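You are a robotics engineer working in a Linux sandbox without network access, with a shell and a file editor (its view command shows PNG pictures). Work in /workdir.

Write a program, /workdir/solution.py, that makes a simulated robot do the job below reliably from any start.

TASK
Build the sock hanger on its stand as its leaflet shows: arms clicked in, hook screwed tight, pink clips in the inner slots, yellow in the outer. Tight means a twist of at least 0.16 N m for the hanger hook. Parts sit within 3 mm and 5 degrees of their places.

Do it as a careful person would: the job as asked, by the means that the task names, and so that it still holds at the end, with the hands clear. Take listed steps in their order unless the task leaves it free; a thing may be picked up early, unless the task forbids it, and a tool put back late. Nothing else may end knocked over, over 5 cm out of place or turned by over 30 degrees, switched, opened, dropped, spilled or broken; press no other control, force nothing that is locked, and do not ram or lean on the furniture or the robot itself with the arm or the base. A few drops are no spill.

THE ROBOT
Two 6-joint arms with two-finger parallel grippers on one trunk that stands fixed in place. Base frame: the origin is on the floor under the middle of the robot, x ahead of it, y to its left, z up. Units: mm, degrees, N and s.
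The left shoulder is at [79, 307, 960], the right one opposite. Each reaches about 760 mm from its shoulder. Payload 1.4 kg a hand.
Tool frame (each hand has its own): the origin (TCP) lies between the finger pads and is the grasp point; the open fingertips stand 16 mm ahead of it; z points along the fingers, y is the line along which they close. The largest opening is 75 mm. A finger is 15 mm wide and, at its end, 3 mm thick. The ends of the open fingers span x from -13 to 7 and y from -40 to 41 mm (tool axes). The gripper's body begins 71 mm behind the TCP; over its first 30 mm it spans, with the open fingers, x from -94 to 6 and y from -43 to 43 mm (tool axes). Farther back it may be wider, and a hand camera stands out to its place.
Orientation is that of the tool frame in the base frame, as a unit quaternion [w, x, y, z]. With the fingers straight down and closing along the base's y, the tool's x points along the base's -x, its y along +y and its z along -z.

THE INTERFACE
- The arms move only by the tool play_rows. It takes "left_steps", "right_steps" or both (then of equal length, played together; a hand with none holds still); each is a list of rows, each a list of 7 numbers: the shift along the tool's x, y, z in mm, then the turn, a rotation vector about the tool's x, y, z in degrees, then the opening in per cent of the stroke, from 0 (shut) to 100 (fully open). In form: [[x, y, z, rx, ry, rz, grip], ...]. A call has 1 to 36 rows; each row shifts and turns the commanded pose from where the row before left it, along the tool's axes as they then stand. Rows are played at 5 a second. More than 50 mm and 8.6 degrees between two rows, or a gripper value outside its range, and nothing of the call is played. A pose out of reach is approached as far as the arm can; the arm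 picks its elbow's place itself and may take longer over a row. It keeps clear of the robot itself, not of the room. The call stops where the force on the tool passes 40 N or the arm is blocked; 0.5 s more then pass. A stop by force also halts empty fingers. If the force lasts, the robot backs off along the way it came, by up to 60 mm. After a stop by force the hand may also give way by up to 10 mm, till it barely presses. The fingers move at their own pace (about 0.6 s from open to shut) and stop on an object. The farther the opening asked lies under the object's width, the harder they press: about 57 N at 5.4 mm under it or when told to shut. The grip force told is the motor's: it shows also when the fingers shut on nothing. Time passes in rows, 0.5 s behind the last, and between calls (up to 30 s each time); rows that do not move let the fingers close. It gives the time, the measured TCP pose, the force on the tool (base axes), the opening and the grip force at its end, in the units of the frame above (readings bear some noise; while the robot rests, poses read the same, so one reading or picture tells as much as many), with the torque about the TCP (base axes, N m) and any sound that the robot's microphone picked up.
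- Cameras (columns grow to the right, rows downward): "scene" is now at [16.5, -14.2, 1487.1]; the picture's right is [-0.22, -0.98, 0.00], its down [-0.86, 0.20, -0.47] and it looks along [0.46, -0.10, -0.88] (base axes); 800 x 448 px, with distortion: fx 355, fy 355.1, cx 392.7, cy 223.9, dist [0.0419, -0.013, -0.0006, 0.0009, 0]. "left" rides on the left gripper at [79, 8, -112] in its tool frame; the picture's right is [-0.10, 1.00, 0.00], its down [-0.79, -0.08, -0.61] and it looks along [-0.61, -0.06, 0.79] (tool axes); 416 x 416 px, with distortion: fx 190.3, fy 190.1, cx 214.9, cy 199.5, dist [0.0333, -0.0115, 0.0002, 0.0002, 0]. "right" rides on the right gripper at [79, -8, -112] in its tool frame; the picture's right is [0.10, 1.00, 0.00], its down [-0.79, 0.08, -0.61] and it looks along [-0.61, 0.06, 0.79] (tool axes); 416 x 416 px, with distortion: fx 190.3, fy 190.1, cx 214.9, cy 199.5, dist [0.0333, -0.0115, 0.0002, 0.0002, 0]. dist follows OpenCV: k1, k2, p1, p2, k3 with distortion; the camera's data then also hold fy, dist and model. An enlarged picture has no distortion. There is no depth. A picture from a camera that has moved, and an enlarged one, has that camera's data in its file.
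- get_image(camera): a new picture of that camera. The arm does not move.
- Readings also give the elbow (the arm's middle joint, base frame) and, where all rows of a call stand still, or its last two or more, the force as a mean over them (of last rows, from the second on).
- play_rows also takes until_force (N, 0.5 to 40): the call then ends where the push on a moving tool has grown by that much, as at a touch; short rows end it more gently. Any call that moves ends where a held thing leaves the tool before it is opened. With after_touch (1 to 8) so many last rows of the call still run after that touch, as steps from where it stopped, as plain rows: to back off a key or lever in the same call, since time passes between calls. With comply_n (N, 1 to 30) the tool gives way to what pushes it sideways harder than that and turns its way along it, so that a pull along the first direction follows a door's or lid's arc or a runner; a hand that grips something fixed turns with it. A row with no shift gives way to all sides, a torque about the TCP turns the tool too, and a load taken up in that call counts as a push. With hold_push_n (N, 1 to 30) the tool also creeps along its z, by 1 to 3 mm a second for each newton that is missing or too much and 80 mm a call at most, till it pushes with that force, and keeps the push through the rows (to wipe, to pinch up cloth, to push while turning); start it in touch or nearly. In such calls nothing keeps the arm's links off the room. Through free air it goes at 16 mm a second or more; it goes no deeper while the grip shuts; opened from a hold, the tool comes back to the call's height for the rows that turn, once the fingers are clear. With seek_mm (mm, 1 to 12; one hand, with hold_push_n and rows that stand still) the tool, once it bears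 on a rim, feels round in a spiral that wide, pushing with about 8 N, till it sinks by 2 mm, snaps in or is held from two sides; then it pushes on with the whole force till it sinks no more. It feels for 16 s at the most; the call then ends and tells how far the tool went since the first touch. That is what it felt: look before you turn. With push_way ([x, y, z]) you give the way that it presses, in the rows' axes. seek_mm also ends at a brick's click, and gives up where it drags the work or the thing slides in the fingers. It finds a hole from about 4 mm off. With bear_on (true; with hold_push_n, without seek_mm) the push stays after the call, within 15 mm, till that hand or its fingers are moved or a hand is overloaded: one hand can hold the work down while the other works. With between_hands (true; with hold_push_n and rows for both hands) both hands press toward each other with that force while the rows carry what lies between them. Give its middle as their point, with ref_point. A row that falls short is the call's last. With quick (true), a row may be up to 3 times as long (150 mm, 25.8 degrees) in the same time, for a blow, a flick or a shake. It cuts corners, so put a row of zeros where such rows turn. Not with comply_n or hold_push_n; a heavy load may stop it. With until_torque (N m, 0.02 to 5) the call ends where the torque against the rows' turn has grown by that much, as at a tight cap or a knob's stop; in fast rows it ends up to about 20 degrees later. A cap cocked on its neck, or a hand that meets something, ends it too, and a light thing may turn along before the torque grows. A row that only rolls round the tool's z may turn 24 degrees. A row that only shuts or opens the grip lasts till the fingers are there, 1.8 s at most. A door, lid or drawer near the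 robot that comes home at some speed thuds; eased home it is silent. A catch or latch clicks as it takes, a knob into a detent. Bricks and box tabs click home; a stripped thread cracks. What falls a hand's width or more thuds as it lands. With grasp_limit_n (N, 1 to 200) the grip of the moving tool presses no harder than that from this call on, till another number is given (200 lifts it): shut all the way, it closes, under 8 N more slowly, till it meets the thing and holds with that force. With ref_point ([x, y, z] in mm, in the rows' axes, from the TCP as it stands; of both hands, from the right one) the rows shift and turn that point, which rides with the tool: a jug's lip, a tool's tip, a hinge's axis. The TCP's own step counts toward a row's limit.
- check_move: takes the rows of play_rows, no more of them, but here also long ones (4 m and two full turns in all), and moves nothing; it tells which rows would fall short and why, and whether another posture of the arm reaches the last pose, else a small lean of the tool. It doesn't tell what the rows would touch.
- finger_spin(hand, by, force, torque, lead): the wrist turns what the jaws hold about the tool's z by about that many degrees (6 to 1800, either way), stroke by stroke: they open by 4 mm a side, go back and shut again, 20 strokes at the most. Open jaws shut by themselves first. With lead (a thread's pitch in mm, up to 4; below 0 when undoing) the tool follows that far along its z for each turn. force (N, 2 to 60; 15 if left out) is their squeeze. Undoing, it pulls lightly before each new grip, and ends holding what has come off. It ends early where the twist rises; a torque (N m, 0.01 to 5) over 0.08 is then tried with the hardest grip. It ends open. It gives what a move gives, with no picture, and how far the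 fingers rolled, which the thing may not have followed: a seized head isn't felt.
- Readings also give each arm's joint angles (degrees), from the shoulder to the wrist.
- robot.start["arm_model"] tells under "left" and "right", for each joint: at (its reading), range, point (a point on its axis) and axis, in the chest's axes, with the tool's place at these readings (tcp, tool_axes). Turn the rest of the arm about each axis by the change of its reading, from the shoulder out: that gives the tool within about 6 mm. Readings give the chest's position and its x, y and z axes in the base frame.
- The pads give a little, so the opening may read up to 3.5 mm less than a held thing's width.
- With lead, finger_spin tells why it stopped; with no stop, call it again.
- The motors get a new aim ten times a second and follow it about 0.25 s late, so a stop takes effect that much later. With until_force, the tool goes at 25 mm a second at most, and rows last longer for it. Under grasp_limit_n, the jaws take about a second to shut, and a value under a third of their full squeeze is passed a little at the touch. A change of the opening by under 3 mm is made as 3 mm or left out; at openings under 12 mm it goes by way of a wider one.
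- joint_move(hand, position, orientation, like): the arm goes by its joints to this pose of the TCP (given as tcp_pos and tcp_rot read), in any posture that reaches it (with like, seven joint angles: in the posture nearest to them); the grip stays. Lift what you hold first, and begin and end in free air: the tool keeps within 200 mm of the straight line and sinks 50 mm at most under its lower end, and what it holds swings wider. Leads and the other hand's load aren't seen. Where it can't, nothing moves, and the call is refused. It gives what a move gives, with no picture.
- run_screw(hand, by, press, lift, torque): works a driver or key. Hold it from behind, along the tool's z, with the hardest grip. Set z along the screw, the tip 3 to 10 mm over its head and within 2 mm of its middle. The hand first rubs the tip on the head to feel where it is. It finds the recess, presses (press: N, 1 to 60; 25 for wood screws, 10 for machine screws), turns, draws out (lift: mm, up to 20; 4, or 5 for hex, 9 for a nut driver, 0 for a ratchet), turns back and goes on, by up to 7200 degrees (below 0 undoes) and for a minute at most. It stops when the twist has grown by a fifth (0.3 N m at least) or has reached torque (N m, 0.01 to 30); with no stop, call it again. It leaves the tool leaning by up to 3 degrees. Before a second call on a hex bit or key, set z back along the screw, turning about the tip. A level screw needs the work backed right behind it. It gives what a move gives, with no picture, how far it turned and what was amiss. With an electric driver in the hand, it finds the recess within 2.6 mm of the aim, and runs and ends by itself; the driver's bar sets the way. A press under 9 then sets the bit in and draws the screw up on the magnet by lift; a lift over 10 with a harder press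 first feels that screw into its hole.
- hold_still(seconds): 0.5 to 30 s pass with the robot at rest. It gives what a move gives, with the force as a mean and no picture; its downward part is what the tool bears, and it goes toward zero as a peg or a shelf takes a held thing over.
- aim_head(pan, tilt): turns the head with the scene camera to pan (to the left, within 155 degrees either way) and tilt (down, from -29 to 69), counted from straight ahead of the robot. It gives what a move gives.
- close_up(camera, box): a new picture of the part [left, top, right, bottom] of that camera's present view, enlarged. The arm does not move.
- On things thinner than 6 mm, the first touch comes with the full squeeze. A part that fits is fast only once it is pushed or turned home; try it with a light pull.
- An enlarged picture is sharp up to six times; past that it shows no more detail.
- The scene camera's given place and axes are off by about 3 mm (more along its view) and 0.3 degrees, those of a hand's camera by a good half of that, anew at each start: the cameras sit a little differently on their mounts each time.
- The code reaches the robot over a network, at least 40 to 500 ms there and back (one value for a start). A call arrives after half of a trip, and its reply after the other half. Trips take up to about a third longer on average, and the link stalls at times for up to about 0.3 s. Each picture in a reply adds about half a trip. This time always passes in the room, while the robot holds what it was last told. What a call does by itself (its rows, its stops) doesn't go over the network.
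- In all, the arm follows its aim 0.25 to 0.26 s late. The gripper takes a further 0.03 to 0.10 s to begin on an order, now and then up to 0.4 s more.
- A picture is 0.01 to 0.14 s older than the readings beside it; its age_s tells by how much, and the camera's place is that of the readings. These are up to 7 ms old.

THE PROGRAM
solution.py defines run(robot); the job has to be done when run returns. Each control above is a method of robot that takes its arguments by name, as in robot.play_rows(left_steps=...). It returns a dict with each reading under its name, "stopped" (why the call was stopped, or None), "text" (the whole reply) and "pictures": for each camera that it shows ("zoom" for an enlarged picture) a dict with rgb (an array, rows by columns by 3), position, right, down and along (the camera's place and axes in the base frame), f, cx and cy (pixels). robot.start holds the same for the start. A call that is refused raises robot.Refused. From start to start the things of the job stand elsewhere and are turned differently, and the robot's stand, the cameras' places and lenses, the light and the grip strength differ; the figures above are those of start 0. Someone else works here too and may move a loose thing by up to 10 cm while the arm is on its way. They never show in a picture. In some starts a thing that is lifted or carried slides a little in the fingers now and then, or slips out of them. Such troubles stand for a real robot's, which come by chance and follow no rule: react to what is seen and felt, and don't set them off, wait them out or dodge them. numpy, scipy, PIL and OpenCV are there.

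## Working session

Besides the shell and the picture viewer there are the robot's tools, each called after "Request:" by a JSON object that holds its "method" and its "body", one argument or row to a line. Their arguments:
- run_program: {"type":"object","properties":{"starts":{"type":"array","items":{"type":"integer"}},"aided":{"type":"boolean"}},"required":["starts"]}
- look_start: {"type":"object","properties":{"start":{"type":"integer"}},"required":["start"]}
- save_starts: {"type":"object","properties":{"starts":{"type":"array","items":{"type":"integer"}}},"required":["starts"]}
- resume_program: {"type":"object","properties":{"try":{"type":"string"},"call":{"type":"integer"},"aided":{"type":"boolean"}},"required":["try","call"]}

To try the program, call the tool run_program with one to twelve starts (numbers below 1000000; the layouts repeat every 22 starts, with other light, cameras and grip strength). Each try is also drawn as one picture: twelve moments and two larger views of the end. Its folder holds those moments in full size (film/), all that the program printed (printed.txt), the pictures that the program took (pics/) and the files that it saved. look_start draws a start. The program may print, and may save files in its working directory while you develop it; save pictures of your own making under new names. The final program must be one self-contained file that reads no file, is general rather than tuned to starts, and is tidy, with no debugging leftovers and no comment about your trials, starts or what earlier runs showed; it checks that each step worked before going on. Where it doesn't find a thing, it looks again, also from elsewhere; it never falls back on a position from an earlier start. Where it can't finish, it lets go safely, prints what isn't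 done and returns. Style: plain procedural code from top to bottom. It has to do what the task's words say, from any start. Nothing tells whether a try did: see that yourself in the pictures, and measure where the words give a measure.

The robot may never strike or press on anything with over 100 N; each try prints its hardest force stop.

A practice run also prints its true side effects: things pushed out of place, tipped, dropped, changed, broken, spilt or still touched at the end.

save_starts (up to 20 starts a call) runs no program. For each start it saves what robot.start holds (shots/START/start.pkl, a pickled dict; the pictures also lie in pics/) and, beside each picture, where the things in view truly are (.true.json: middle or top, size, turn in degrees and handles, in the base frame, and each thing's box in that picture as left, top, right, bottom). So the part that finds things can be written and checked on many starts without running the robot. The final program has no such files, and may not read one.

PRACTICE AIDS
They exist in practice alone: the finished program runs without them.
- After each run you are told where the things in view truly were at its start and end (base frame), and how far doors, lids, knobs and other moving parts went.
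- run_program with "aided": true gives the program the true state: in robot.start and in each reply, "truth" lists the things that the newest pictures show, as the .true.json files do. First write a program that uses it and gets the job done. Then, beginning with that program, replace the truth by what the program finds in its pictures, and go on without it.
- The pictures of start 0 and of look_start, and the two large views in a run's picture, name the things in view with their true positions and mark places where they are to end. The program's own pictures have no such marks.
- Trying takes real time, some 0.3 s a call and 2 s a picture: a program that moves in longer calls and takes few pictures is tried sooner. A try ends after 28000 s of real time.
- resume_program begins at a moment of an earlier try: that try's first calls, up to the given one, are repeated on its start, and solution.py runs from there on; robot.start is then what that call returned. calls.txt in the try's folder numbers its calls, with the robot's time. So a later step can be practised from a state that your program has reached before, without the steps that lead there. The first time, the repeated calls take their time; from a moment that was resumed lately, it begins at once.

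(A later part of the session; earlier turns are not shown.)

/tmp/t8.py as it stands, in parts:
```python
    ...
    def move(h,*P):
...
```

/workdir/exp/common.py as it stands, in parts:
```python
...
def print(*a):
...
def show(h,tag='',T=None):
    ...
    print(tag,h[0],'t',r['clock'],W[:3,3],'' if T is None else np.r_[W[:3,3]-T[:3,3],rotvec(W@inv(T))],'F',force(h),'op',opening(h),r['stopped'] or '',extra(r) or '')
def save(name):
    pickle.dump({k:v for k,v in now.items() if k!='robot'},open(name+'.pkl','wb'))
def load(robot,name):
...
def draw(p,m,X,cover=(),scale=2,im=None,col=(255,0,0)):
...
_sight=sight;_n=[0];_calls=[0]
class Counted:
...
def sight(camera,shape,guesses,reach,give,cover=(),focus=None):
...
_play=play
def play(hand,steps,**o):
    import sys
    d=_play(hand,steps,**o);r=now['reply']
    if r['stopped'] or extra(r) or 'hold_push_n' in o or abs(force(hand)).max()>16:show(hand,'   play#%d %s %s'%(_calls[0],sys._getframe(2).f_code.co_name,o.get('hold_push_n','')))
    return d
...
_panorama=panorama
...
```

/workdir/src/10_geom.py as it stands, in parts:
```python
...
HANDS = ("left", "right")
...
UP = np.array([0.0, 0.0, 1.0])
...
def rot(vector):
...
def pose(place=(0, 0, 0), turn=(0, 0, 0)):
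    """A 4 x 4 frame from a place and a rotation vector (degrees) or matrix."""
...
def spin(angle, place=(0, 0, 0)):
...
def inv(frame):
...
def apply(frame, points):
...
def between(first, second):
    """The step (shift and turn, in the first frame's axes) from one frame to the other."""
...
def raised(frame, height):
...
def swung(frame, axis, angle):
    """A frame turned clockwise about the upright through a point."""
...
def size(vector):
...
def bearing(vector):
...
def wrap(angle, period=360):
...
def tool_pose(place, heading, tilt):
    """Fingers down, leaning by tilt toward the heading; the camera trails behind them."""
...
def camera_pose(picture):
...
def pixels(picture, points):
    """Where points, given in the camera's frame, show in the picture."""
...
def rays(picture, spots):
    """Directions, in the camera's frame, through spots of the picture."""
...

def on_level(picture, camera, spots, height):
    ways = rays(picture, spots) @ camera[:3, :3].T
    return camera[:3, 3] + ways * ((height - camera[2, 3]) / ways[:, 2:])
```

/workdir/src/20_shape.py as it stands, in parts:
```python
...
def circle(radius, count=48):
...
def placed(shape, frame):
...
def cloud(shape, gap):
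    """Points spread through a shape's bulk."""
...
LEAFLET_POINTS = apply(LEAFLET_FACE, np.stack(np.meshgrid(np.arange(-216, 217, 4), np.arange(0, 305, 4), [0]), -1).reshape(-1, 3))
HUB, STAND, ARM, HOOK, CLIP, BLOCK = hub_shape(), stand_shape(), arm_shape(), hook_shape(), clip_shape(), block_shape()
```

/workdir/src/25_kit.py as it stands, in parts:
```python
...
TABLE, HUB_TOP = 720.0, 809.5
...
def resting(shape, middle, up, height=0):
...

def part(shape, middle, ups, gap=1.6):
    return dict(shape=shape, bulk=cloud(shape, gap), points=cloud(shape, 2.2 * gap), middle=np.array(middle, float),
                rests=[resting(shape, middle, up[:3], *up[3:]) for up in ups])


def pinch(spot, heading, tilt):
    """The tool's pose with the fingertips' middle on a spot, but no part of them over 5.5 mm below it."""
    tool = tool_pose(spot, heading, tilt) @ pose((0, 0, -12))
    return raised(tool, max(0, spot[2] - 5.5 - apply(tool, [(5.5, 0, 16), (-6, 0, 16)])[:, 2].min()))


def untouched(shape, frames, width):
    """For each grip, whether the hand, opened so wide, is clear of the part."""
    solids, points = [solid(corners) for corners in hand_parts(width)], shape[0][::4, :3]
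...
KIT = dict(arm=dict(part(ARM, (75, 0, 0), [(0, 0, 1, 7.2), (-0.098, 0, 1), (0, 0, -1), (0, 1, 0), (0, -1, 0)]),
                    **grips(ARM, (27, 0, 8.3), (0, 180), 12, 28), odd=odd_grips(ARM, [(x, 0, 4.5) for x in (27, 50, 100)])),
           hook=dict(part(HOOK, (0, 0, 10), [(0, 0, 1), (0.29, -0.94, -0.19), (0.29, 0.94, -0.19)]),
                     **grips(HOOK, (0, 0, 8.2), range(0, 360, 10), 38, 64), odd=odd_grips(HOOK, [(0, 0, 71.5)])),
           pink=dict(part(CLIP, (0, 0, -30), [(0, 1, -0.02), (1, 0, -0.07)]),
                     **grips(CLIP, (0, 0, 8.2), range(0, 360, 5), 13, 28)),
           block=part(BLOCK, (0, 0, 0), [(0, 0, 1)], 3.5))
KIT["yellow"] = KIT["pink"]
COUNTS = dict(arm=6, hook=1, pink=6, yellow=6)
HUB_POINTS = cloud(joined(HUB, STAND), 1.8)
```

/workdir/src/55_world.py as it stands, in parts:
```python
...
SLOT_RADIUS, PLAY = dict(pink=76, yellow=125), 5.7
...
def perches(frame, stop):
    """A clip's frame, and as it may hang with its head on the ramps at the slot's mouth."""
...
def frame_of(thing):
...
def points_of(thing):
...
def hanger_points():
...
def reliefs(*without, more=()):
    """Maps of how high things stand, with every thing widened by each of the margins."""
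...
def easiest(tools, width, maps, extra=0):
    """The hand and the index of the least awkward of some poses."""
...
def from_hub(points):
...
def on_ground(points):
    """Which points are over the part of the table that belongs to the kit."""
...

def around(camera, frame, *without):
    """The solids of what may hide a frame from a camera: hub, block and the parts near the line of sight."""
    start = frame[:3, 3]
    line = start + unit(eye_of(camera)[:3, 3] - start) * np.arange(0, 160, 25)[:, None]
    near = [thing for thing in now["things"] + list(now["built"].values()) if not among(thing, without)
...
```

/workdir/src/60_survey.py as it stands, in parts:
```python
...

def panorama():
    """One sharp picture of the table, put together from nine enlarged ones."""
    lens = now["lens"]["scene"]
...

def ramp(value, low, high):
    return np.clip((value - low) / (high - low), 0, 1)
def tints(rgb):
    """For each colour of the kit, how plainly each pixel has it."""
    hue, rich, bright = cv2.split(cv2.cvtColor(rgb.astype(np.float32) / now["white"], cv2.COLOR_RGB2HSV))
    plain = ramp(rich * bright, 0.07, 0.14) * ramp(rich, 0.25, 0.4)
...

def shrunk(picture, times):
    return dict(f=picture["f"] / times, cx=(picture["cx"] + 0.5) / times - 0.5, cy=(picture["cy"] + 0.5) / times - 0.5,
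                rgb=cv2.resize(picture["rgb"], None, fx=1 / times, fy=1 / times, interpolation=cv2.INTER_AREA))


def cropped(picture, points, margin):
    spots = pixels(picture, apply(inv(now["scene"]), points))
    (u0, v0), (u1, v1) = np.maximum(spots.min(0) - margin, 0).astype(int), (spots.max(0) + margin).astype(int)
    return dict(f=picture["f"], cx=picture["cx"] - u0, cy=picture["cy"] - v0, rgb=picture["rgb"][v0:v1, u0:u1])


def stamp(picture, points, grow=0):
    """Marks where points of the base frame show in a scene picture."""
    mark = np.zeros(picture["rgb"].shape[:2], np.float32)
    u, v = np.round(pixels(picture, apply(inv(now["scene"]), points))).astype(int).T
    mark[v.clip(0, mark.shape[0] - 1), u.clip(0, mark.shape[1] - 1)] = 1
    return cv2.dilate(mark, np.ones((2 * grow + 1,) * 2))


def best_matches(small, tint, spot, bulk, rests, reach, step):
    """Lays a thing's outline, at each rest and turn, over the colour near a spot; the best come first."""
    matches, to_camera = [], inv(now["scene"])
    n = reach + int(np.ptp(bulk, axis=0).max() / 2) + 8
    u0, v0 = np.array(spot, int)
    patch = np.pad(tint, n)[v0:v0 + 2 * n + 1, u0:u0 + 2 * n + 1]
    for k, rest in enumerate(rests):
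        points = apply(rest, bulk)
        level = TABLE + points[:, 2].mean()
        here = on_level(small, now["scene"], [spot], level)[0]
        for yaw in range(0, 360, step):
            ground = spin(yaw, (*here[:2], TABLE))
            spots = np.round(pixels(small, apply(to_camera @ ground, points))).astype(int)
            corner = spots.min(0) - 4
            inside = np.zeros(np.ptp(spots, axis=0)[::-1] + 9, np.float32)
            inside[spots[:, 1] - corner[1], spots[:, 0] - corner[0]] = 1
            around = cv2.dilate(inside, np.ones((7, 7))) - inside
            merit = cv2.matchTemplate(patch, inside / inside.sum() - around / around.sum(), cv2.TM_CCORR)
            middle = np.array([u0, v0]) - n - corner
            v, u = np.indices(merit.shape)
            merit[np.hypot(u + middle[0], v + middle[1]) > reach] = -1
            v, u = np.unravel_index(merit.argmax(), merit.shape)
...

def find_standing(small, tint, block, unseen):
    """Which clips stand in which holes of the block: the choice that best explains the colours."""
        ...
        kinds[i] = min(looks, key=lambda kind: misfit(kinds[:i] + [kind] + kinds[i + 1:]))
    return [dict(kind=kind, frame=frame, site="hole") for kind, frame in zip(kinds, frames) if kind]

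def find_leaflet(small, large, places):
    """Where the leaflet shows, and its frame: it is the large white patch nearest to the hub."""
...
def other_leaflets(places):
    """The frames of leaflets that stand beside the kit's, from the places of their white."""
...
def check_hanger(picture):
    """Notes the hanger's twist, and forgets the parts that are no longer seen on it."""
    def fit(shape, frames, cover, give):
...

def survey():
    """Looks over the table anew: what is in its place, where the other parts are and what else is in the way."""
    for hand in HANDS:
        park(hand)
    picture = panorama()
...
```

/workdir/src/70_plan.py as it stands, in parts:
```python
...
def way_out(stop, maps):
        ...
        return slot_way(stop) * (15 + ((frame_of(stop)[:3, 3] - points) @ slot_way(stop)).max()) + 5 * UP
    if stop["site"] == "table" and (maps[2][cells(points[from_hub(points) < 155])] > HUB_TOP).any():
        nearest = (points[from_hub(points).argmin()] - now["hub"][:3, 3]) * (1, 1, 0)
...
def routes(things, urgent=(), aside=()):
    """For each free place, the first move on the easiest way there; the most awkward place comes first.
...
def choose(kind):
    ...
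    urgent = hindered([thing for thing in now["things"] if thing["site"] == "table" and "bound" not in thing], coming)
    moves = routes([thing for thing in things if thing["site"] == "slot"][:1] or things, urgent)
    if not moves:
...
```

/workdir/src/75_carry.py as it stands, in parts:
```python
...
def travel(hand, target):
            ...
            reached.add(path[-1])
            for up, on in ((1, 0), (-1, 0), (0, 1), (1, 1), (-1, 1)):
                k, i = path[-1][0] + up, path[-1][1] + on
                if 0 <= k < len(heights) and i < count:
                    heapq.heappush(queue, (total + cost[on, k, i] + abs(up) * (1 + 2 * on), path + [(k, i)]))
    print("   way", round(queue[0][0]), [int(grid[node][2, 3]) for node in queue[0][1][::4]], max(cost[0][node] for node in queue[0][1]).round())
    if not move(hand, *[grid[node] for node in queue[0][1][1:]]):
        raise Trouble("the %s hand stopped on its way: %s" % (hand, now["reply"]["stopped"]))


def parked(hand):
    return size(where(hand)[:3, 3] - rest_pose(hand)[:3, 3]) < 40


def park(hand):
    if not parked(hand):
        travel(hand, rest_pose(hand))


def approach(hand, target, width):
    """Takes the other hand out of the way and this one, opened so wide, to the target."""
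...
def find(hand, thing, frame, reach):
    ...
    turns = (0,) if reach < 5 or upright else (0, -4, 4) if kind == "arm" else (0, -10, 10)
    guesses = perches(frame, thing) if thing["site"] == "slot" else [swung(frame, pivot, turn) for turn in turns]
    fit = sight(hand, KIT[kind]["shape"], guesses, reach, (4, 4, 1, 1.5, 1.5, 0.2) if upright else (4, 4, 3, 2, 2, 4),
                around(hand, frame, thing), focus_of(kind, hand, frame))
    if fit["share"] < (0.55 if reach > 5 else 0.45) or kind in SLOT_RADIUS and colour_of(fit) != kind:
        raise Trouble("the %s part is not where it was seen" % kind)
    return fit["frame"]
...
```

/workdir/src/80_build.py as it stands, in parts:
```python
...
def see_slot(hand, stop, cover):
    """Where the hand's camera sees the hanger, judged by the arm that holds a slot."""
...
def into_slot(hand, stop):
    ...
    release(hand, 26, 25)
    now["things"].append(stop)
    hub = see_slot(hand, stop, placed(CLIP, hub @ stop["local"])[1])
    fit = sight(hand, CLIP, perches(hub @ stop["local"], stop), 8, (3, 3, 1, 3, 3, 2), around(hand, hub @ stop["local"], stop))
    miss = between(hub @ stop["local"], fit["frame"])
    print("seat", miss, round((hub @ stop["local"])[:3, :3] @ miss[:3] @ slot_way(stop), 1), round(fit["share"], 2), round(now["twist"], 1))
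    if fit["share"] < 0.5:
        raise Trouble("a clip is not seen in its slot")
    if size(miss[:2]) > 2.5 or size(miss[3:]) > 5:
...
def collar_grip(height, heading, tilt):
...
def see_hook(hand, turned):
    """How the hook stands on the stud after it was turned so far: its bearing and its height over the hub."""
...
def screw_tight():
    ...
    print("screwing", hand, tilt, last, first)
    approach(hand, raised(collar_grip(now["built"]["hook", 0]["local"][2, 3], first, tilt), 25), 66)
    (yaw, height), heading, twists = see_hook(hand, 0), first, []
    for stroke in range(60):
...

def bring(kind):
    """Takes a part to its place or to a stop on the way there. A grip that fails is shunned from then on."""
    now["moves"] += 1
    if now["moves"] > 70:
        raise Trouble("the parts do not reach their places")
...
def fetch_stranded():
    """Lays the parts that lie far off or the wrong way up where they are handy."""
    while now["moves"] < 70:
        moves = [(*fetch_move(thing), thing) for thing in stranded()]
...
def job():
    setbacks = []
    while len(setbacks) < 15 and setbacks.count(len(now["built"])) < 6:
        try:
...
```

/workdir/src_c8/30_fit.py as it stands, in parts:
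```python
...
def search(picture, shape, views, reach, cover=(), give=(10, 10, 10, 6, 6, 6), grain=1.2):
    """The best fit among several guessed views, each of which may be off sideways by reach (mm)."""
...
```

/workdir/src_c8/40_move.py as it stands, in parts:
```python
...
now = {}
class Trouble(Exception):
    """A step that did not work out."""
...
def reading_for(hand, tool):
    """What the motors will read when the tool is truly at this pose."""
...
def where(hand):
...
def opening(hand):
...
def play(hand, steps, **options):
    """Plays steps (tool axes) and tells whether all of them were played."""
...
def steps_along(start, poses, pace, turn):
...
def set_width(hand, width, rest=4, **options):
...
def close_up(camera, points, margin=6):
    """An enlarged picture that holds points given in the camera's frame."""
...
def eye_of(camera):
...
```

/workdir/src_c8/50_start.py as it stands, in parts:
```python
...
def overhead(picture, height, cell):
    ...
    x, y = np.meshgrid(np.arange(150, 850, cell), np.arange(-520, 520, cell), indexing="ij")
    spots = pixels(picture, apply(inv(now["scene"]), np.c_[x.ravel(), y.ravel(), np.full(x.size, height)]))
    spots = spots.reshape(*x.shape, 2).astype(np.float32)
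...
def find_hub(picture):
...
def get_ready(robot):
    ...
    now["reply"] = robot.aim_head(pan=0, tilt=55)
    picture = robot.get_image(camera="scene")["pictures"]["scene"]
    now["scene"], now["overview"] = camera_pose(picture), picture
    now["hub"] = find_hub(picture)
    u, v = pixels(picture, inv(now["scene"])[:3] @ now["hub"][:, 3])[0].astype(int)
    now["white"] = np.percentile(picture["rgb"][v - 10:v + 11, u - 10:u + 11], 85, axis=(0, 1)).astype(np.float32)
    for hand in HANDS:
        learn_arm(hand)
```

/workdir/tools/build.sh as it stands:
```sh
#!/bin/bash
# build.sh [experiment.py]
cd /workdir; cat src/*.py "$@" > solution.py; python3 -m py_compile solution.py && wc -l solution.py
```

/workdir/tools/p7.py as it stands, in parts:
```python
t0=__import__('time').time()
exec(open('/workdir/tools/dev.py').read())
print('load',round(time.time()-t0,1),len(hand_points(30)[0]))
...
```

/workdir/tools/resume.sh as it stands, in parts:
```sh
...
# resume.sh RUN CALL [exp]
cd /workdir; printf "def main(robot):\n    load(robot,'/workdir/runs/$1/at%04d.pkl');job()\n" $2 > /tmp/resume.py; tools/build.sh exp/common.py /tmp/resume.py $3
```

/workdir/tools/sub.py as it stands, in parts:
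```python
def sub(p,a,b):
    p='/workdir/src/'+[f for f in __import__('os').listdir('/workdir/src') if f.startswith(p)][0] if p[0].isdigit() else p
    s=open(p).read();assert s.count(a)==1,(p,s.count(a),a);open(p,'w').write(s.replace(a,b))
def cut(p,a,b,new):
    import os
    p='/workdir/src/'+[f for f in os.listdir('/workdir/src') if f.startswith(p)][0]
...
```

View /tmp/a.png

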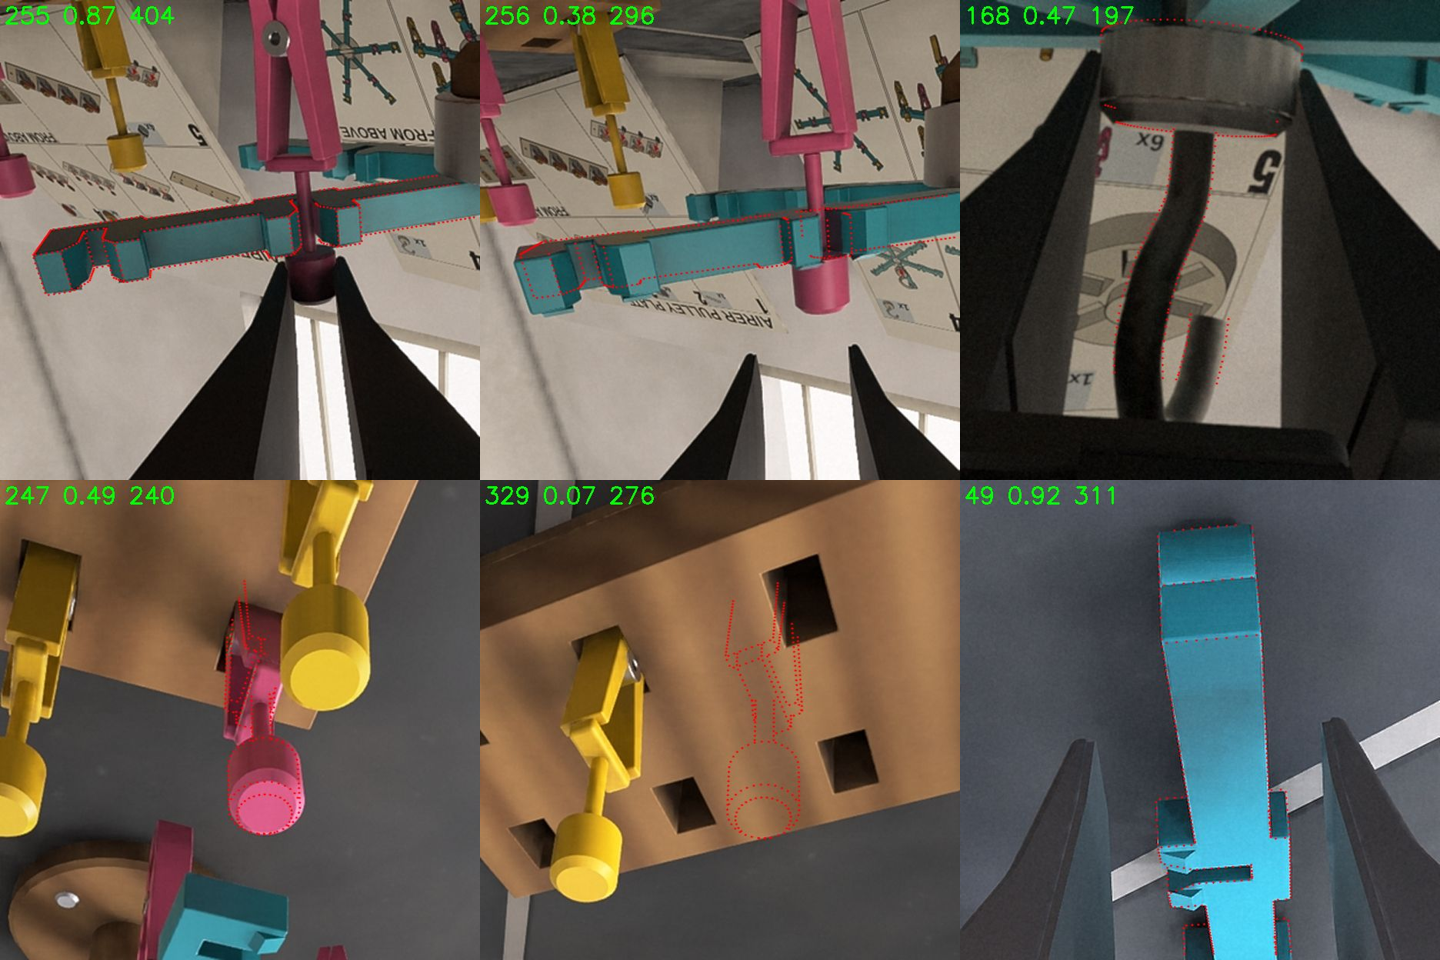

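```bash
cd /workdir && rm -rf src_c9 && cp -r src src_c9 && cat > /tmp/e.py <<'E'
import sys;sys.path.insert(0,'/workdir/tools')
from sub import *
# travel
cut('75','            for up, on in ((1, 0), (-1, 0), (0, 1), (1, 1), (-1, 1)):','def parked(hand):','''            k, i = path[-1]
            onward = [((k + up, i), cost[0, k + up, i] + 1) for up in (1, -1) if 0 <= k + up < len(heights)]
            for node, more in onward + [((k, i + 1), cost[1, k, i:i + 2].max())] * (i + 1 < count):
                heapq.heappush(queue, (total + more, path + [node]))
    path = queue[0][1]
    corners = [node for before, node, after in zip(path, path[1:], path[2:]) if before[1] < node[1] == after[1]]
    way = [grid[node] for node in path for _ in range(1 + (node in corners))]
    print("   way", round(queue[0][0]), [int(grid[node][2, 3]) for node in path[::4]], max(cost[0][node] for node in path).round())
    if not move(hand, *way[1:]):
        raise Trouble("the %s hand stopped on its way: %s" % (hand, now["reply"]["stopped"]))
    if size((where(hand) - target)[:3, 3]) > 15:
        back = [reading_for(hand, tool) for tool in way[:-7:-1]]
        play(hand, steps_along(back[0], back[1:], 20, 8))
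        raise Trouble("the %s hand met something on its way" % hand)


''')
# hook approach
sub('80','''    approach(hand, raised(collar_grip(now["built"]["hook", 0]["local"][2, 3], first, tilt), 25), 66)
    (yaw, height), heading, twists = see_hook(hand, 0), first, []''','''    heading = (first + last) / 2
    approach(hand, raised(collar_grip(now["built"]["hook", 0]["local"][2, 3], heading, tilt), 25), 66)
    (yaw, height), twists = see_hook(hand, 0), []''')
sub('80','''    if fit["share"] < 0.5:
        raise Trouble("the hook is not seen on the stud")''','''    if fit["share"] < 0.43:
        raise Trouble("the hook is not seen on the stud")''')
sub('80','''    now["things"].append(stop)
    hub = see_slot(hand, stop, placed(CLIP, hub @ stop["local"])[1])''','''    now["things"].append(stop)
    now["twist"] = min(PLAY, now["twist"])
    hub = see_slot(hand, stop, placed(CLIP, frame_of(stop))[1])''')
sub('75','''    guesses = perches(frame, thing) if thing["site"] == "slot" else [swung(frame, pivot, turn) for turn in turns]
''','''    guesses = perches(frame, thing) if thing["site"] == "slot" else [swung(frame, pivot, turn) for turn in turns]
    if thing["site"] == "hole" and reach > 5:
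        guesses += [frame @ pose((0, 0, -60), (*tilt, 0)) @ pose((0, 0, 60)) for tilt in circle(5, 6)]
''')
E
python3 /tmp/e.py; grep -n 'now\["scene"\]\|now\["overview"\]\|now\["white"\]\|on_level' src/*.py | cut -c1-60 | wc -l; cat tools/p7.py | head -50
```

```text
32
t0=__import__('time').time()
exec(open('/workdir/tools/dev.py').read())
print('load',round(time.time()-t0,1),len(hand_points(30)[0]))
def prep(s):
    c=f'/tmp/sv{s}.pkl'
    if os.path.exists(c):now.clear();now.update(pickle.load(open(c,'rb')));return
    f=sorted(glob.glob(f'runs/03[56]_start{s}/sv0*'))
    if f:
        now.clear();now.update(pickle.load(open(f[0],'rb')))
        P=dict(f=4*now['lens']['scene']['f'],cx=1120.,cy=460.,rgb=cv2.imread(f[0].replace('/sv0','/pano0')[:-3]+'jpg')[:,:,::-1].copy())
    else:
        P=state(s);v=pixels(P,apply(inv(now['scene']),now['hub'][:3,3]))[0].astype(int)
        now['white']=np.percentile(P['rgb'][v[1]-40:v[1]+40,v[0]-40:v[0]+40].reshape(-1,3),85,axis=0).astype(np.float32)
    now.update(twist=0.0, built={}, things=[], shunned=[], holding=None, nudges=0)
    globals().update(panorama=lambda:P,park=lambda h:0);survey()
    if clearance('block',now['block'])<-8:
        d=now['block'][:3,0]*np.sign(now['block'][:3,0]@(now['block']-now['hub'])[:3,3])*(3-clearance('block',now['block']));now['block']=pose(d)@now['block']
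        for t in now['things']:
            if t['site']=='hole':t['frame']=pose(d)@t['frame']
    pickle.dump({k:v for k,v in now.items() if k not in('pano',)},open(c,'wb'))
HY=float(os.environ.get('HY',-110))
def fixleaf():
    c=clearance('leaflet',now['leaflet'])
    if c<1:
        d=now['leaflet'][:3,1]*(2-c);now['leaflet']=pose(d)@now['leaflet'];now['clutter'][:len(LEAFLET_POINTS)]+=d
def desc(T):return '%.0f/%.0f'%(bearing(T[:3,1])-90,np.degrees(np.arctan2(-T[2,0],-T[2,2])))
if __name__=='__main__':
  for s in map(int,sys.argv[2:]):
    prep(s);fixleaf();print('=== layout',s,now['hub'][:2,3],len(now['things']));t0=time.time()
    for _ in range(5):
        mv=[(*fetch_move(t),t) for t in stranded()]
        if not mv:break
        if min(m[0] for m in mv)==np.inf:print('NO FETCH',len(mv));break
        c,hand,G,F,t=min(mv,key=lambda m:m[0]);print('fetch',round(c,1),t['kind'],t['frame'][:2,3].round(),hand,apply(G,(0,0,12)).round(),(t['frame']@G)[2,1:3],'->',F[:2,3].round(),round(lean(F)),(F@G)[2,1:3],round(time.time()-t0));t['frame']=F
    for kind in COUNTS:
        for n in range(20):
            if not open_goals(kind):break
            try:thing,hand,G,stop,slant=choose(kind)
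            except Trouble as e:print('TROUBLE',e);break
            final='bound' not in stop;L=now.pop('log')
            if (not final or max(L)>9 or kind=='hook') and kind in os.environ.get('SHOW','arm hook pink yellow'):print(L,thing['kind'],thing['site'],frame_of(thing)[:2,3].round(0),hand[0],desc(frame_of(thing)@G),'->',stop.get('name',stop['frame'][:2,3].round(0)),desc(stop['frame']@G),slant or '','' if final else 'VIA')
            now['things']=[t for t in now['things'] if t is not thing]
            if stop['site']=='slot':now['twist']=5.5
            if kind=='hook' and final:stop['local']=spin(HY,UP*9.7)
            if final:now['built'][stop['name']]=stop
            else:now['things'].append(stop)
        if kind==sys.argv[1]:break
    print(round(time.time()-t0),'s')
```

```bash
cd /workdir && cat > /tmp/e.py <<'E'
import sys;sys.path.insert(0,'/workdir/tools')
from sub import *
sub('75','if before[1] < node[1] == after[1]]','if after[1] - before[1] == 1]')
cut('10','def on_level(picture, camera, spots, height):',None,'''def on_level(picture, spots, height):
    """The places at a height that show at spots of a picture; "eye" is its camera's frame."""
    eye = picture["eye"]
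    ways = rays(picture, spots) @ eye[:3, :3].T
    return eye[:3, 3] + ways * ((height - eye[2, 3]) / np.minimum(ways[:, 2:], -0.01))


def spots_of(picture, places):
    """The pixels of a picture, or of its border, at which places of the base frame show."""
    points = apply(inv(picture["eye"]), places).clip((-np.inf, -np.inf, 1), None)
    return np.round(pixels(picture, points)).clip(0, np.array(picture["rgb"].shape[1::-1]) - 1).astype(int)


def shades_at(picture, spots):
    return picture["rgb"][spots[:, 1], spots[:, 0]] + 1.0
''')
cut('25','def part(shape, middle, ups, gap=1.6):','def pinch(','''def part(shape, middle, ups, gap=1.6):
    return dict(shape=shape, bulk=cloud(shape, gap), points=cloud(shape, 2.2 * gap), middle=np.array(middle, float),
                rests=[resting(shape, middle, up[:3], *up[3:]) for up in ups])


def tumbled(kit, axis, rolls):
    """A part's frames where it has fallen on other things, with its long axis sloping or lifted off the table."""
    slopes = [(slope, 0) for slope in range(-60, 61, 12)] + list(itertools.product(range(-24, 25, 12), (15, 30, 45, 100)))
    return [resting(kit["shape"], kit["middle"], np.roll(rot((roll, 0, 0)) @ rot((0, slope, 0)) @ UP, axis), height)
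            for roll in rolls for slope, height in slopes]


''')
sub('25','''KIT["yellow"] = KIT["pink"]
''','''KIT["yellow"] = KIT["pink"]
FALLEN = dict(arm=tumbled(KIT["arm"], 0, range(0, 360, 45)), hook=tumbled(KIT["hook"], 2, range(0, 360, 30)),
              pink=tumbled(KIT["pink"], 2, range(0, 180, 45)), yellow=tumbled(KIT["pink"], 2, range(0, 180, 45)))
''')
sub('50','''    spots = pixels(picture, apply(inv(now["scene"]), np.c_[x.ravel(), y.ravel(), np.full(x.size, height)]))''','''    spots = pixels(picture, apply(inv(picture["eye"]), np.c_[x.ravel(), y.ravel(), np.full(x.size, height)]))''')
cut('50','''    picture = robot.get_image(camera="scene")["pictures"]["scene"]''','    for hand in HANDS:\n        learn_arm','''    picture = robot.get_image(camera="scene")["pictures"]["scene"]
    now["scene"] = picture["eye"] = camera_pose(picture)
    now["hub"], now["overview"] = find_hub(picture), picture
    u, v = spots_of(picture, now["hub"][:3, 3])[0]
    now["white"] = np.percentile(picture["rgb"][v - 10:v + 11, u - 10:u + 11], 85, axis=(0, 1))
''')
sub('50','shunned=[], holding=None','shunned=[], missed=[], holding=None')
sub('55','''def around(camera, frame, *without):
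    """The solids of what may hide a frame from a camera: hub, block and the parts near the line of sight."""
    start = frame[:3, 3]
''','''def around(camera, frame, *without):
    """The solids of what may hide a frame from a camera: hub, block and the parts near the line of sight."""
    start = frame[:3, 3]
''')
cut('60','def panorama():','def ramp(','''def panorama(camera):
    """One sharp picture, put together from nine enlarged ones and toned like the first overview of the table."""
    plain = dict(now["robot"].get_image(camera=camera)["pictures"][camera], eye=eye_of(camera))
    zoom, lower = (4, 40) if camera == "scene" else (3, -1)
    frame = np.array(plain["rgb"].shape[1::-1])
    middle, half = frame // 2 + (0, lower), frame // (2 * zoom)
    width, height = zoom * (6 * half - 28)
    whole = dict(f=zoom * plain["f"], cx=width / 2 + zoom * (plain["cx"] - middle[0]), cy=height / 2 + zoom * (plain["cy"] - middle[1]),
                 rgb=np.zeros((height, width, 3), np.uint8), eye=plain["eye"], camera=camera)
    spots = (np.indices((20, 10)).T.reshape(-1, 2) + 0.5) * frame / (20, 10)
    ground = on_level(plain, spots / (1, 1 + (camera in HANDS)), TABLE)
    ground = ground[np.argsort(from_hub(ground))[:80]]
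    tone = np.median(shades_at(now["overview"], spots_of(now["overview"], ground)) / shades_at(plain, spots_of(plain, ground)), 0)
    for place in itertools.product((-1, 0, 1), repeat=2):
        centre = middle + place * (2 * half - 8)
        tile = now["robot"].close_up(camera=camera, box=[*map(int, centre - half), *map(int, centre + half)])["pictures"]["zoom"]
        gain = np.median(shades_at(plain, spots_of(plain, apply(plain["eye"], 99 * rays(tile, spots)))) / shades_at(tile, spots.astype(int)), 0)
        k = whole["f"] / tile["f"]
        fit_in = np.array([[k, 0, whole["cx"] - k * tile["cx"]], [0, k, whole["cy"] - k * tile["cy"]]])
        cv2.warpAffine((tile["rgb"] * gain * tone).clip(0, 255).astype(np.uint8), fit_in, (int(width), int(height)), whole["rgb"],
                       borderMode=cv2.BORDER_TRANSPARENT)
    return whole


''')
sub('60','cv2.cvtColor(rgb.astype(np.float32) / now["white"], cv2.COLOR_RGB2HSV)','cv2.cvtColor((rgb / now["white"]).astype(np.float32), cv2.COLOR_RGB2HSV)')
cut('60','def shrunk(picture, times):','def find_standing(','''def shrunk(picture, times):
    return dict(picture, f=picture["f"] / times, cx=(picture["cx"] + 0.5) / times - 0.5, cy=(picture["cy"] + 0.5) / times - 0.5,
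                rgb=cv2.resize(picture["rgb"], None, fx=1 / times, fy=1 / times, interpolation=cv2.INTER_AREA))


def cropped(picture, points, margin):
    spots = spots_of(picture, points)
    (u0, v0), (u1, v1) = np.maximum(spots.min(0) - margin, 0), spots.max(0) + margin
    return dict(f=picture["f"], cx=picture["cx"] - u0, cy=picture["cy"] - v0, rgb=picture["rgb"][v0:v1, u0:u1])


def stamp(picture, points, grow=0):
    """Marks where points of the base frame show in a picture."""
    mark = np.zeros(picture["rgb"].shape[:2], np.float32)
    mark[tuple(spots_of(picture, points).T[::-1])] = 1
    return cv2.dilate(mark, np.ones((2 * grow + 1,) * 2))


def ground_of(picture):
    """For each pixel, its place on the table's level."""
    height, width = picture["rgb"].shape[:2]
    return on_level(picture, np.indices((width, height)).T.reshape(-1, 2), TABLE).reshape(height, width, 3)


def disc(radius):
    return cv2.getStructuringElement(cv2.MORPH_ELLIPSE, (2 * radius + 1,) * 2)


def best_matches(small, tint, spot, bulk, rests, reach, step):
    """Lays a thing's outline, at each rest and turn, over the colour near a spot; the best come first."""
    matches, to_camera, tint, near = [], inv(small["eye"]), np.pad(tint, 300), disc(reach)
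    for k, rest in enumerate(rests):
        points = apply(rest, bulk)
        level = TABLE + points[:, 2].mean()
        here = on_level(small, [spot], level)[0]
        for yaw in range(0, 360, step):
            ground = spin(yaw, (*here[:2], TABLE))
            spots = np.round(pixels(small, apply(to_camera @ ground, points)) - spot).clip(-200, 200).astype(int)
            corner = spots.min(0) - 4
            inside = np.zeros(np.ptp(spots, axis=0)[::-1] + 9, np.float32)
            inside[spots[:, 1] - corner[1], spots[:, 0] - corner[0]] = 1
            rim = cv2.dilate(inside, np.ones((7, 7))) - inside
            u, v = spot + corner - reach + 300
            merit = near * cv2.matchTemplate(tint[v:v + len(rim) + 2 * reach, u:u + len(rim.T) + 2 * reach],
                                             inside / inside.sum() - rim / rim.sum(), cv2.TM_CCORR)
            there = on_level(small, [spot - reach + np.unravel_index(merit.argmax(), merit.shape)[::-1]], level)[0]
            matches.append((merit.max(), k, pose(there - here) @ ground))
    return sorted(matches, key=lambda match: -match[0])


def standing_out(tint, blur):
    return cv2.GaussianBlur(tint, (0, 0), blur) - 1.3 * cv2.GaussianBlur(tint, (0, 0), 3 * blur)


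def best_fit(picture, kind, rests, matches, step):
    """Tries the good matches, one for each rest and rough turn, on the sharp picture's edges."""
    tried, best, eye, flat = [], (0, 0.0, None), picture["eye"], rests is KIT[kind]["rests"]
    for merit, k, ground in matches:
        yaw = bearing(ground[:3, 0])
        if merit > max(0.25, matches[0][0] - 0.15) and all(k != j or abs(wrap(yaw - other)) > 2.5 * step for j, other in tried):
            tried.append((k, yaw))
            shape = placed(KIT[kind]["shape"], rests[k])
            cover = [part @ eye for part in around(picture["camera"], ground)] if kind != "block" else []
            fit = search(cropped(picture, apply(ground, shape[0][:, :3]), 30), shape,
                         [inv(eye) @ ground @ spin(step * d) for d in (0, -0.4, 0.4)], 4, cover,
                         (5, 5, 0.01, 0.7, 0.7, 5) if flat else (6, 6, 6, 8, 8, 5))
            share = fit["share"] * min(1, fit["count"] / 110)
            best = max(best, (share + 0.3 * merit, share, eye @ fit["view"] @ rests[k]), key=lambda entry: entry[0])
            if len(tried) > (9 if flat else 45) or best[1] < 0.35 and len(tried) > (3 if flat else 9):
                break
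    return best[1:]


def find_lying(picture, small, tint, area, kind, rests, tries):
    """Yields the frames of things of a kind that lie in an area, wherever its colour stands out."""
    bulk = KIT[kind]["bulk"]
    blur, reach, step = dict(arm=(4, 32, 8), hook=(5, 14, 15), block=(16, 70, 4)).get(kind, (3, 22, 10))
    seeds = standing_out(tint, blur) * area
    while tries and seeds.max() > 0.12:
        seed = np.array(np.unravel_index(seeds.argmax(), seeds.shape)[::-1])
        _, k, ground = best_matches(small, tint, seed, bulk, KIT[kind]["rests"][:2], reach, step)[0]
        spot = spots_of(small, apply(ground @ KIT[kind]["rests"][k], KIT[kind]["middle"]))[0]
        share, frame = best_fit(picture, kind, rests, best_matches(small, tint, spot, bulk, rests, 12, step), step)
        print("   lying", picture["camera"], kind, seed, round(float(seeds.max()), 2), round(share, 2), *[] if frame is None else (frame[:3, 3].round(), frame[2, :3]))
        if share > 0.6 and not (picture["camera"] == "scene" and missed(frame)):
            yield frame
            tint = tint * (1 - stamp(small, apply(frame, bulk), 2))
            seeds = np.minimum(seeds, standing_out(tint, blur))
        else:
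            tries -= 1
            cv2.circle(seeds, tuple(map(int, seed)), reach // 2 + 6, 0, -1)


def missed(frame):
    """Whether a hand has twice found nothing where the scene camera shows a part."""
    return sum(size(frame[:3, 3] - place) < 8 for place in now["missed"]) > 1


def unfound(kind):
    return COUNTS[kind] - sum(thing["kind"] == kind for thing in now["things"] + list(now["built"].values()))


def known_in(small):
    """Marks the hanger and the parts that have been found."""
    return stamp(small, np.vstack([hanger_points()] + [points_of(thing) for thing in now["things"]]), 2)


def find_parts(picture, small, area, fallen):
    """Seeks in a picture the parts that are still unfound, lying flat or fallen anyhow."""
    tint = tints(small["rgb"])
    for kind in COUNTS:
        rests, tries = (FALLEN[kind], 2) if fallen else (KIT[kind]["rests"], 15)
        for frame in itertools.islice(find_lying(picture, small, tint[kind] * (1 - known_in(small)), area, kind, rests, tries), unfound(kind)):
            now["things"].append(dict(kind=kind, frame=frame, site="table", fallen=fallen))


''')
sub('60','for kind, frame in zip(kinds, frames) if kind]','for kind, frame in zip(kinds, frames) if kind and not missed(frame)]')
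cut('60','def survey():',None,'''def look_again(suspects):
    """Seeks the unfound parts with the hands' cameras: at some suspect places first, then from all round the hanger."""
    ring = [apply(now["table"], (x, y, TABLE - HUB_TOP)) for x, y in ((-110, 0), (-30, 130), (-30, -130), (-220, -140), (-220, 140), (0, 300))]
    ways = np.array([(heading, tilt, back) for heading in range(-120, 121, 15) for tilt in range(-15, 35, 15) for back in (130, 170)])
    for spot, aside in [(spot, aside) for spot in suspects for aside in (0, 70, -70)] + [(spot, 0) for spot in ring]:
        if not any(map(unfound, COUNTS)):
            break
        tools = np.array([tool_pose(spot, heading, tilt) @ pose((-12, 0, -back)) for heading, tilt, back in ways])
        inward = bearing(now["hub"][:3, 3] - spot) + aside
        hand, i = easiest(tools, 75, reliefs(), (wrap(ways[:, 0] - inward) / 40) ** 2 + ((ways[:, 1] - 10) / 25) ** 2 + ways[:, 2] / 40)
        approach(hand, tools[i], 75)
        picture = panorama(hand)
        small = shrunk(picture, 4)
        near = np.linalg.norm(ground_of(small) - picture["eye"][:3, 3], axis=2) < 480
        find_parts(picture, small, near * (1 - stamp(small, apply(now["leaflet"], LEAFLET_POINTS), 3)), True)


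def survey():
    """Looks over the table anew: what is in its place, where the other parts are and what else is in the way."""
    for hand in HANDS:
        park(hand)
    picture = panorama("scene")
    if now["built"]:
        check_hanger(picture)
    small = shrunk(picture, 3)
    tint, places, hanger = tints(small["rgb"]), ground_of(small), stamp(small, hanger_points(), 2)
    large = cv2.morphologyEx((tint["hook"] * (1 - hanger) > 0.5).astype(np.uint8), cv2.MORPH_CLOSE, disc(5))
    large = cv2.morphologyEx(large, cv2.MORPH_OPEN, disc(14))
    leaflet, now["leaflet"] = find_leaflet(small, large, places)
    now["table"] = max((now["hub"] @ spin(30 + 60 * k) for k in range(6)), key=lambda frame: frame[:3, 0] @ now["leaflet"][:3, 1])
    walls = [apply(easel, LEAFLET_POINTS) for easel in [now["leaflet"]] + other_leaflets(places[large > leaflet])]
    area = (from_hub(places) < 560) * (places[..., 0] > 130)
    filled = (tint["wood"] + tint["pink"] + tint["yellow"]) * (1 - hanger)
    block = next(find_lying(picture, small, filled, area, "block", KIT["block"]["rests"], 15), None)
    if block is None:
        raise Trouble("the block of clips was not found")
    now["block"], area = block, area * (1 - leaflet)
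    now["things"] = find_standing(small, tint, block, hanger) + [thing for thing in now["things"] if "local" in thing]
    find_parts(picture, small, area, False)
    unknown = 1 - known_in(small)
    wood = tint["wood"] * unknown * (1 - stamp(small, apply(block, KIT["block"]["bulk"]), 3)) * area
    wood = on_level(small, np.argwhere(cv2.morphologyEx(wood, cv2.MORPH_OPEN, disc(1)) > 0.5)[:, ::-1], TABLE + 15)
    now["clutter"] = np.vstack([*walls, wood, wood[~on_ground(wood)] + 20 * UP])
    likely = area * (1 + on_ground(places.reshape(-1, 3)).reshape(area.shape))
    blots = [standing_out(tint[kind] * unknown, 4) * likely for kind in COUNTS if unfound(kind)]
    look_again([on_level(small, [np.unravel_index(blot.argmax(), blot.shape)[::-1]], TABLE + 20)[0] for blot in blots])
''')
sub('75','''        raise Trouble("the %s part is not where it was seen" % kind)''','''        now["missed"].append(frame[:3, 3])
        raise Trouble("the %s part is not where it was seen" % kind)''')
sub('70','''    if stop["site"] == "table" and (maps[2]''','''    if stop["site"] == "table" and points[:, 2].max() < HUB_TOP and (maps[2]''')
sub('70','''    moves = routes([thing for thing in things if thing["site"] == "slot"][:1] or things, urgent)''','''    fallen = [thing for thing in things if thing.get("fallen")]
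    moves = routes([thing for thing in things if thing["site"] == "slot"][:1] or things, urgent + fallen)''')
sub('80','''    while len(setbacks) < 15 and setbacks.count(len(now["built"])) < 6:''','''    while len(setbacks) < SETBACKS and setbacks.count(len(now["built"])) < 6:''')
sub('80','''def bring(kind):''','''SETBACKS, MOVES = 15, 70


def bring(kind):''')
sub('80','now["moves"] > 70','now["moves"] > MOVES');sub('80','now["moves"] < 70','now["moves"] < MOVES')
sub('exp/common.py','''def panorama():
    p=_panorama();''','''def panorama(camera):
    p=_panorama(camera);now['pano']={k:v for k,v in p.items() if k!='rgb'};''')
E
python3 /tmp/e.py; grep -n "np.linalg.norm(places - now" src/*.py; grep -n "^def \|^class " src/60_survey.py | wc -l
cat > /tmp/t1.py <<'E'
exec(open('/workdir/tools/dev.py').read())
park=lambda h:0
def look_again(s):print('suspects',s,[unfound(k) for k in COUNTS])
_p=print
for f in sys.argv[1:]:
    now.clear();now.update(pickle.load(open(f,'rb')));now['missed']=[];now['overview']['eye']=now['scene']
    P=dict(f=4*now['lens']['scene']['f'],cx=1120.,cy=460.,rgb=cv2.imread(f.replace('/sv','/pano')[:-3]+'jpg')[:,:,::-1].copy(),eye=now['scene'],camera='scene')
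    panorama=lambda c:P
    L=[];print=lambda *a:L.append(a) if a[0]=='   lying' else _p(*a) if a[0]=='suspects' else 0
    t0=time.time();survey();_p(f,round(time.time()-t0,1),[(a[2][0],a[5]) for a in L])
E
python3 /tmp/t1.py $(for s in 1 3 5 7 8 10 14 18; do ls runs/039_start$s/sv0* | head -1; done) runs/039_start3/sv0250.pkl 2>&1 | tail -20; ls runs/039_start3/sv*
```

```text
src/60_survey.py:180:    away = np.linalg.norm(places - now["hub"][:3, 3], axis=2)
22
runs/039_start1/sv0050.pkl 7.9 [('b', 0.15), ('b', 0.8), ('a', 0.73), ('a', 0.79), ('a', 0.83), ('a', 0.85), ('a', 0.87), ('a', 0.88), ('h', 0.87)]
suspects [] [0, 0, 0, 0]
runs/039_start3/sv0050.pkl 8.1 [('b', 0.83), ('a', 0.92), ('a', 0.93), ('a', 0.92), ('a', 0.92), ('a', 0.9), ('a', 0.94), ('h', 0.25), ('h', 0.86)]
suspects [] [0, 0, 0, 0]
runs/039_start5/sv0050.pkl 8.4 [('b', 0.75), ('a', 0.9), ('a', 0.91), ('a', 0.89), ('a', 0.9), ('a', 0.93), ('a', 0.9), ('h', 0.23), ('h', 0.24), ('h', 0.93)]
suspects [] [0, 0, 0, 0]
runs/039_start7/sv0050.pkl 8.9 [('b', 0.11), ('b', 0.8), ('a', 0.9), ('a', 0.89), ('a', 0.93), ('a', 0.89), ('a', 0.92), ('a', 0.92), ('h', 0.85)]
suspects [] [0, 0, 0, 0]
runs/039_start8/sv0050.pkl 6.8 [('b', 0.75), ('a', 0.91), ('a', 0.92), ('a', 0.92), ('a', 0.91), ('a', 0.93), ('a', 0.92), ('h', 0.93)]
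suspects [] [0, 0, 0, 0]
runs/039_start10/sv0050.pkl 9.2 [('b', 0.84), ('a', 0.9), ('a', 0.88), ('a', 0.89), ('a', 0.89), ('a', 0.89), ('a', 0.9), ('h', 0.25), ('h', 0.17), ('h', 0.91)]
suspects [] [0, 0, 0, 0]
runs/039_start14/sv0050.pkl 5.9 [('b', 0.79), ('a', 0.85), ('a', 0.91), ('a', 0.86), ('a', 0.93), ('a', 0.85), ('a', 0.88), ('h', 0.22), ('h', 0.84)]
suspects [] [0, 0, 0, 0]
runs/039_start18/sv0050.pkl 7.8 [('b', 0.86), ('a', 0.9), ('a', 0.91), ('a', 0.94), ('a', 0.93), ('a', 0.88), ('a', 0.9), ('h', 0.23), ('h', 0.24), ('h', 0.22), ('h', 0.22), ('h', 0.2), ('h', 0.22), ('h', 0.94)]
Traceback (most recent call last):
  File "/tmp/t1.py", line 6, in <module>
    now.clear();now.update(pickle.load(open(f,'rb')));now['missed']=[];now['overview']['eye']=now['scene']
                                       ~~~~^^^^^^^^
FileNotFoundError: [Errno 2] No such file or directory: 'runs/039_start3/sv0250.pkl'
runs/039_start3/sv0050.pkl
runs/039_start3/sv0256.pkl
runs/039_start3/sv0350.pkl
runs/039_start3/sv0683.pkl
runs/039_start3/sv0947.pkl
runs/039_start3/sv1209.pkl
runs/039_start3/sv1229.pkl
```

```bash
cd /workdir && cat > exp/drop.py <<'E'
import random,sys
SETBACKS,MOVES=60,120
_rng=random.Random();_drop=dict(phase=None,n={},last=0)
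DROP=dict(arm=(0.5,5),hook=(0.5,1),pink=(0.45,4),yellow=(0.45,4))
_pick=pick
def pick(thing,*a):
    k=thing['kind'];p,n=DROP[k];_drop['phase']=None
    _rng.seed(int(now['hub'][0,3]*1000)+_calls[0])
    if _drop['n'].get(k,0)<n and _drop['last']<2 and not thing.get('fallen') and _rng.random()<p:
        _drop['phase']=_rng.choice(['lift','travel','travel']);_drop['n'][k]=_drop['n'].get(k,0)+1;_drop['last']+=1
    else:_drop['last']=0
    _pick(thing,*a)
_play2=play
def play(hand,steps,**o):
    names=[sys._getframe(i).f_code.co_name for i in (1,2)]
    ph=_drop['phase']
    if ph and now['width'][hand]==0 and opening(hand)>3 and (ph=='lift' and names[1]=='<genexpr>' and _rng.random()<0.5 or names[1]=='travel'):
        _drop['phase']=None;i=int(len(steps)*_rng.random()**1.5)
        rows=[[*map(float,s),(opening(hand)+10)/0.75 if j>=i else 0] for j,s in enumerate(list(steps[:i+2])+[np.zeros(6)]*2)][-36:]
        now['reply']=now['robot'].play_rows(**{hand+'_steps':rows});set_width(hand,0)
        show(hand,'DROP '+ph);now['slack'][hand]=np.zeros(6);now['reply']['stopped']='forced drop';return False
    return _play(hand,steps,**o) if False else _play2(hand,steps,**o)
E
cat > exp/clips.py <<'E'
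import sys
_sight2=sight;_truth=[None]
_getattr=Counted.__getattr__
def _ga(s,k):
    g=_getattr(s,k)
    def h(**a):
        r=g(**a)
        if r.get('truth'):_truth[0]=r['truth']
        return r
    return h
Counted.__getattr__=_ga
def sight(camera,shape,guesses,reach,give,cover=(),focus=None):
    f=_sight(camera,shape,guesses,reach,give,cover,focus);_n[0]+=1;who=sys._getframe(1).f_code.co_name
    if 'picture' in f:
        im=draw(f['picture'],shape,f['view'],f['cover'],1.5);cv2.putText(im,f"{_n[0]} {f['share']:.2f} {f['count']}",(5,30),0,1,(0,255,0),2)
        cv2.imwrite(f'fit{_n[0]:03d}.jpg',im[:,:,::-1],[1,80])
        if shape is CLIP:pickle.dump(dict(who=who,picture={k:v for k,v in f['picture'].items() if k in('rgb','f','cx','cy')},cover=f['cover'],eye=eye_of(camera),guesses=guesses,reach=reach,give=give,frame=f['frame'],truth=_truth[0],hub=hanger()),open(f'clip{_n[0]:03d}.pkl','wb'))
    print('   fit',_n[0],who,camera[0],round(f['share'],2),f['count'],between(guesses[0],f['frame']))
    return f
E
python3 - <<'E'
import sys;sys.path.insert(0,'/workdir/tools')
from sub import *
sub('exp/common.py',"sys._getframe(2).f_code.co_name,o.get","sys._getframe(2+('_play2' in globals())).f_code.co_name,o.get")
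sub('exp/common.py',"def save(name):","""_travel=travel
def travel(hand,target):
    _travel(hand,target);m=size((where(hand)-target)[:3,3])
    if m>5:print('   arrival',round(m,1))
def save(name):""")
sub('exp/drop.py',"return _play(hand,steps,**o) if False else _play2(hand,steps,**o)","return _play2(hand,steps,**o)")
E
tools/build.sh exp/common.py exp/drop.py exp/clips.py
```

```text
2151 solution.py
```

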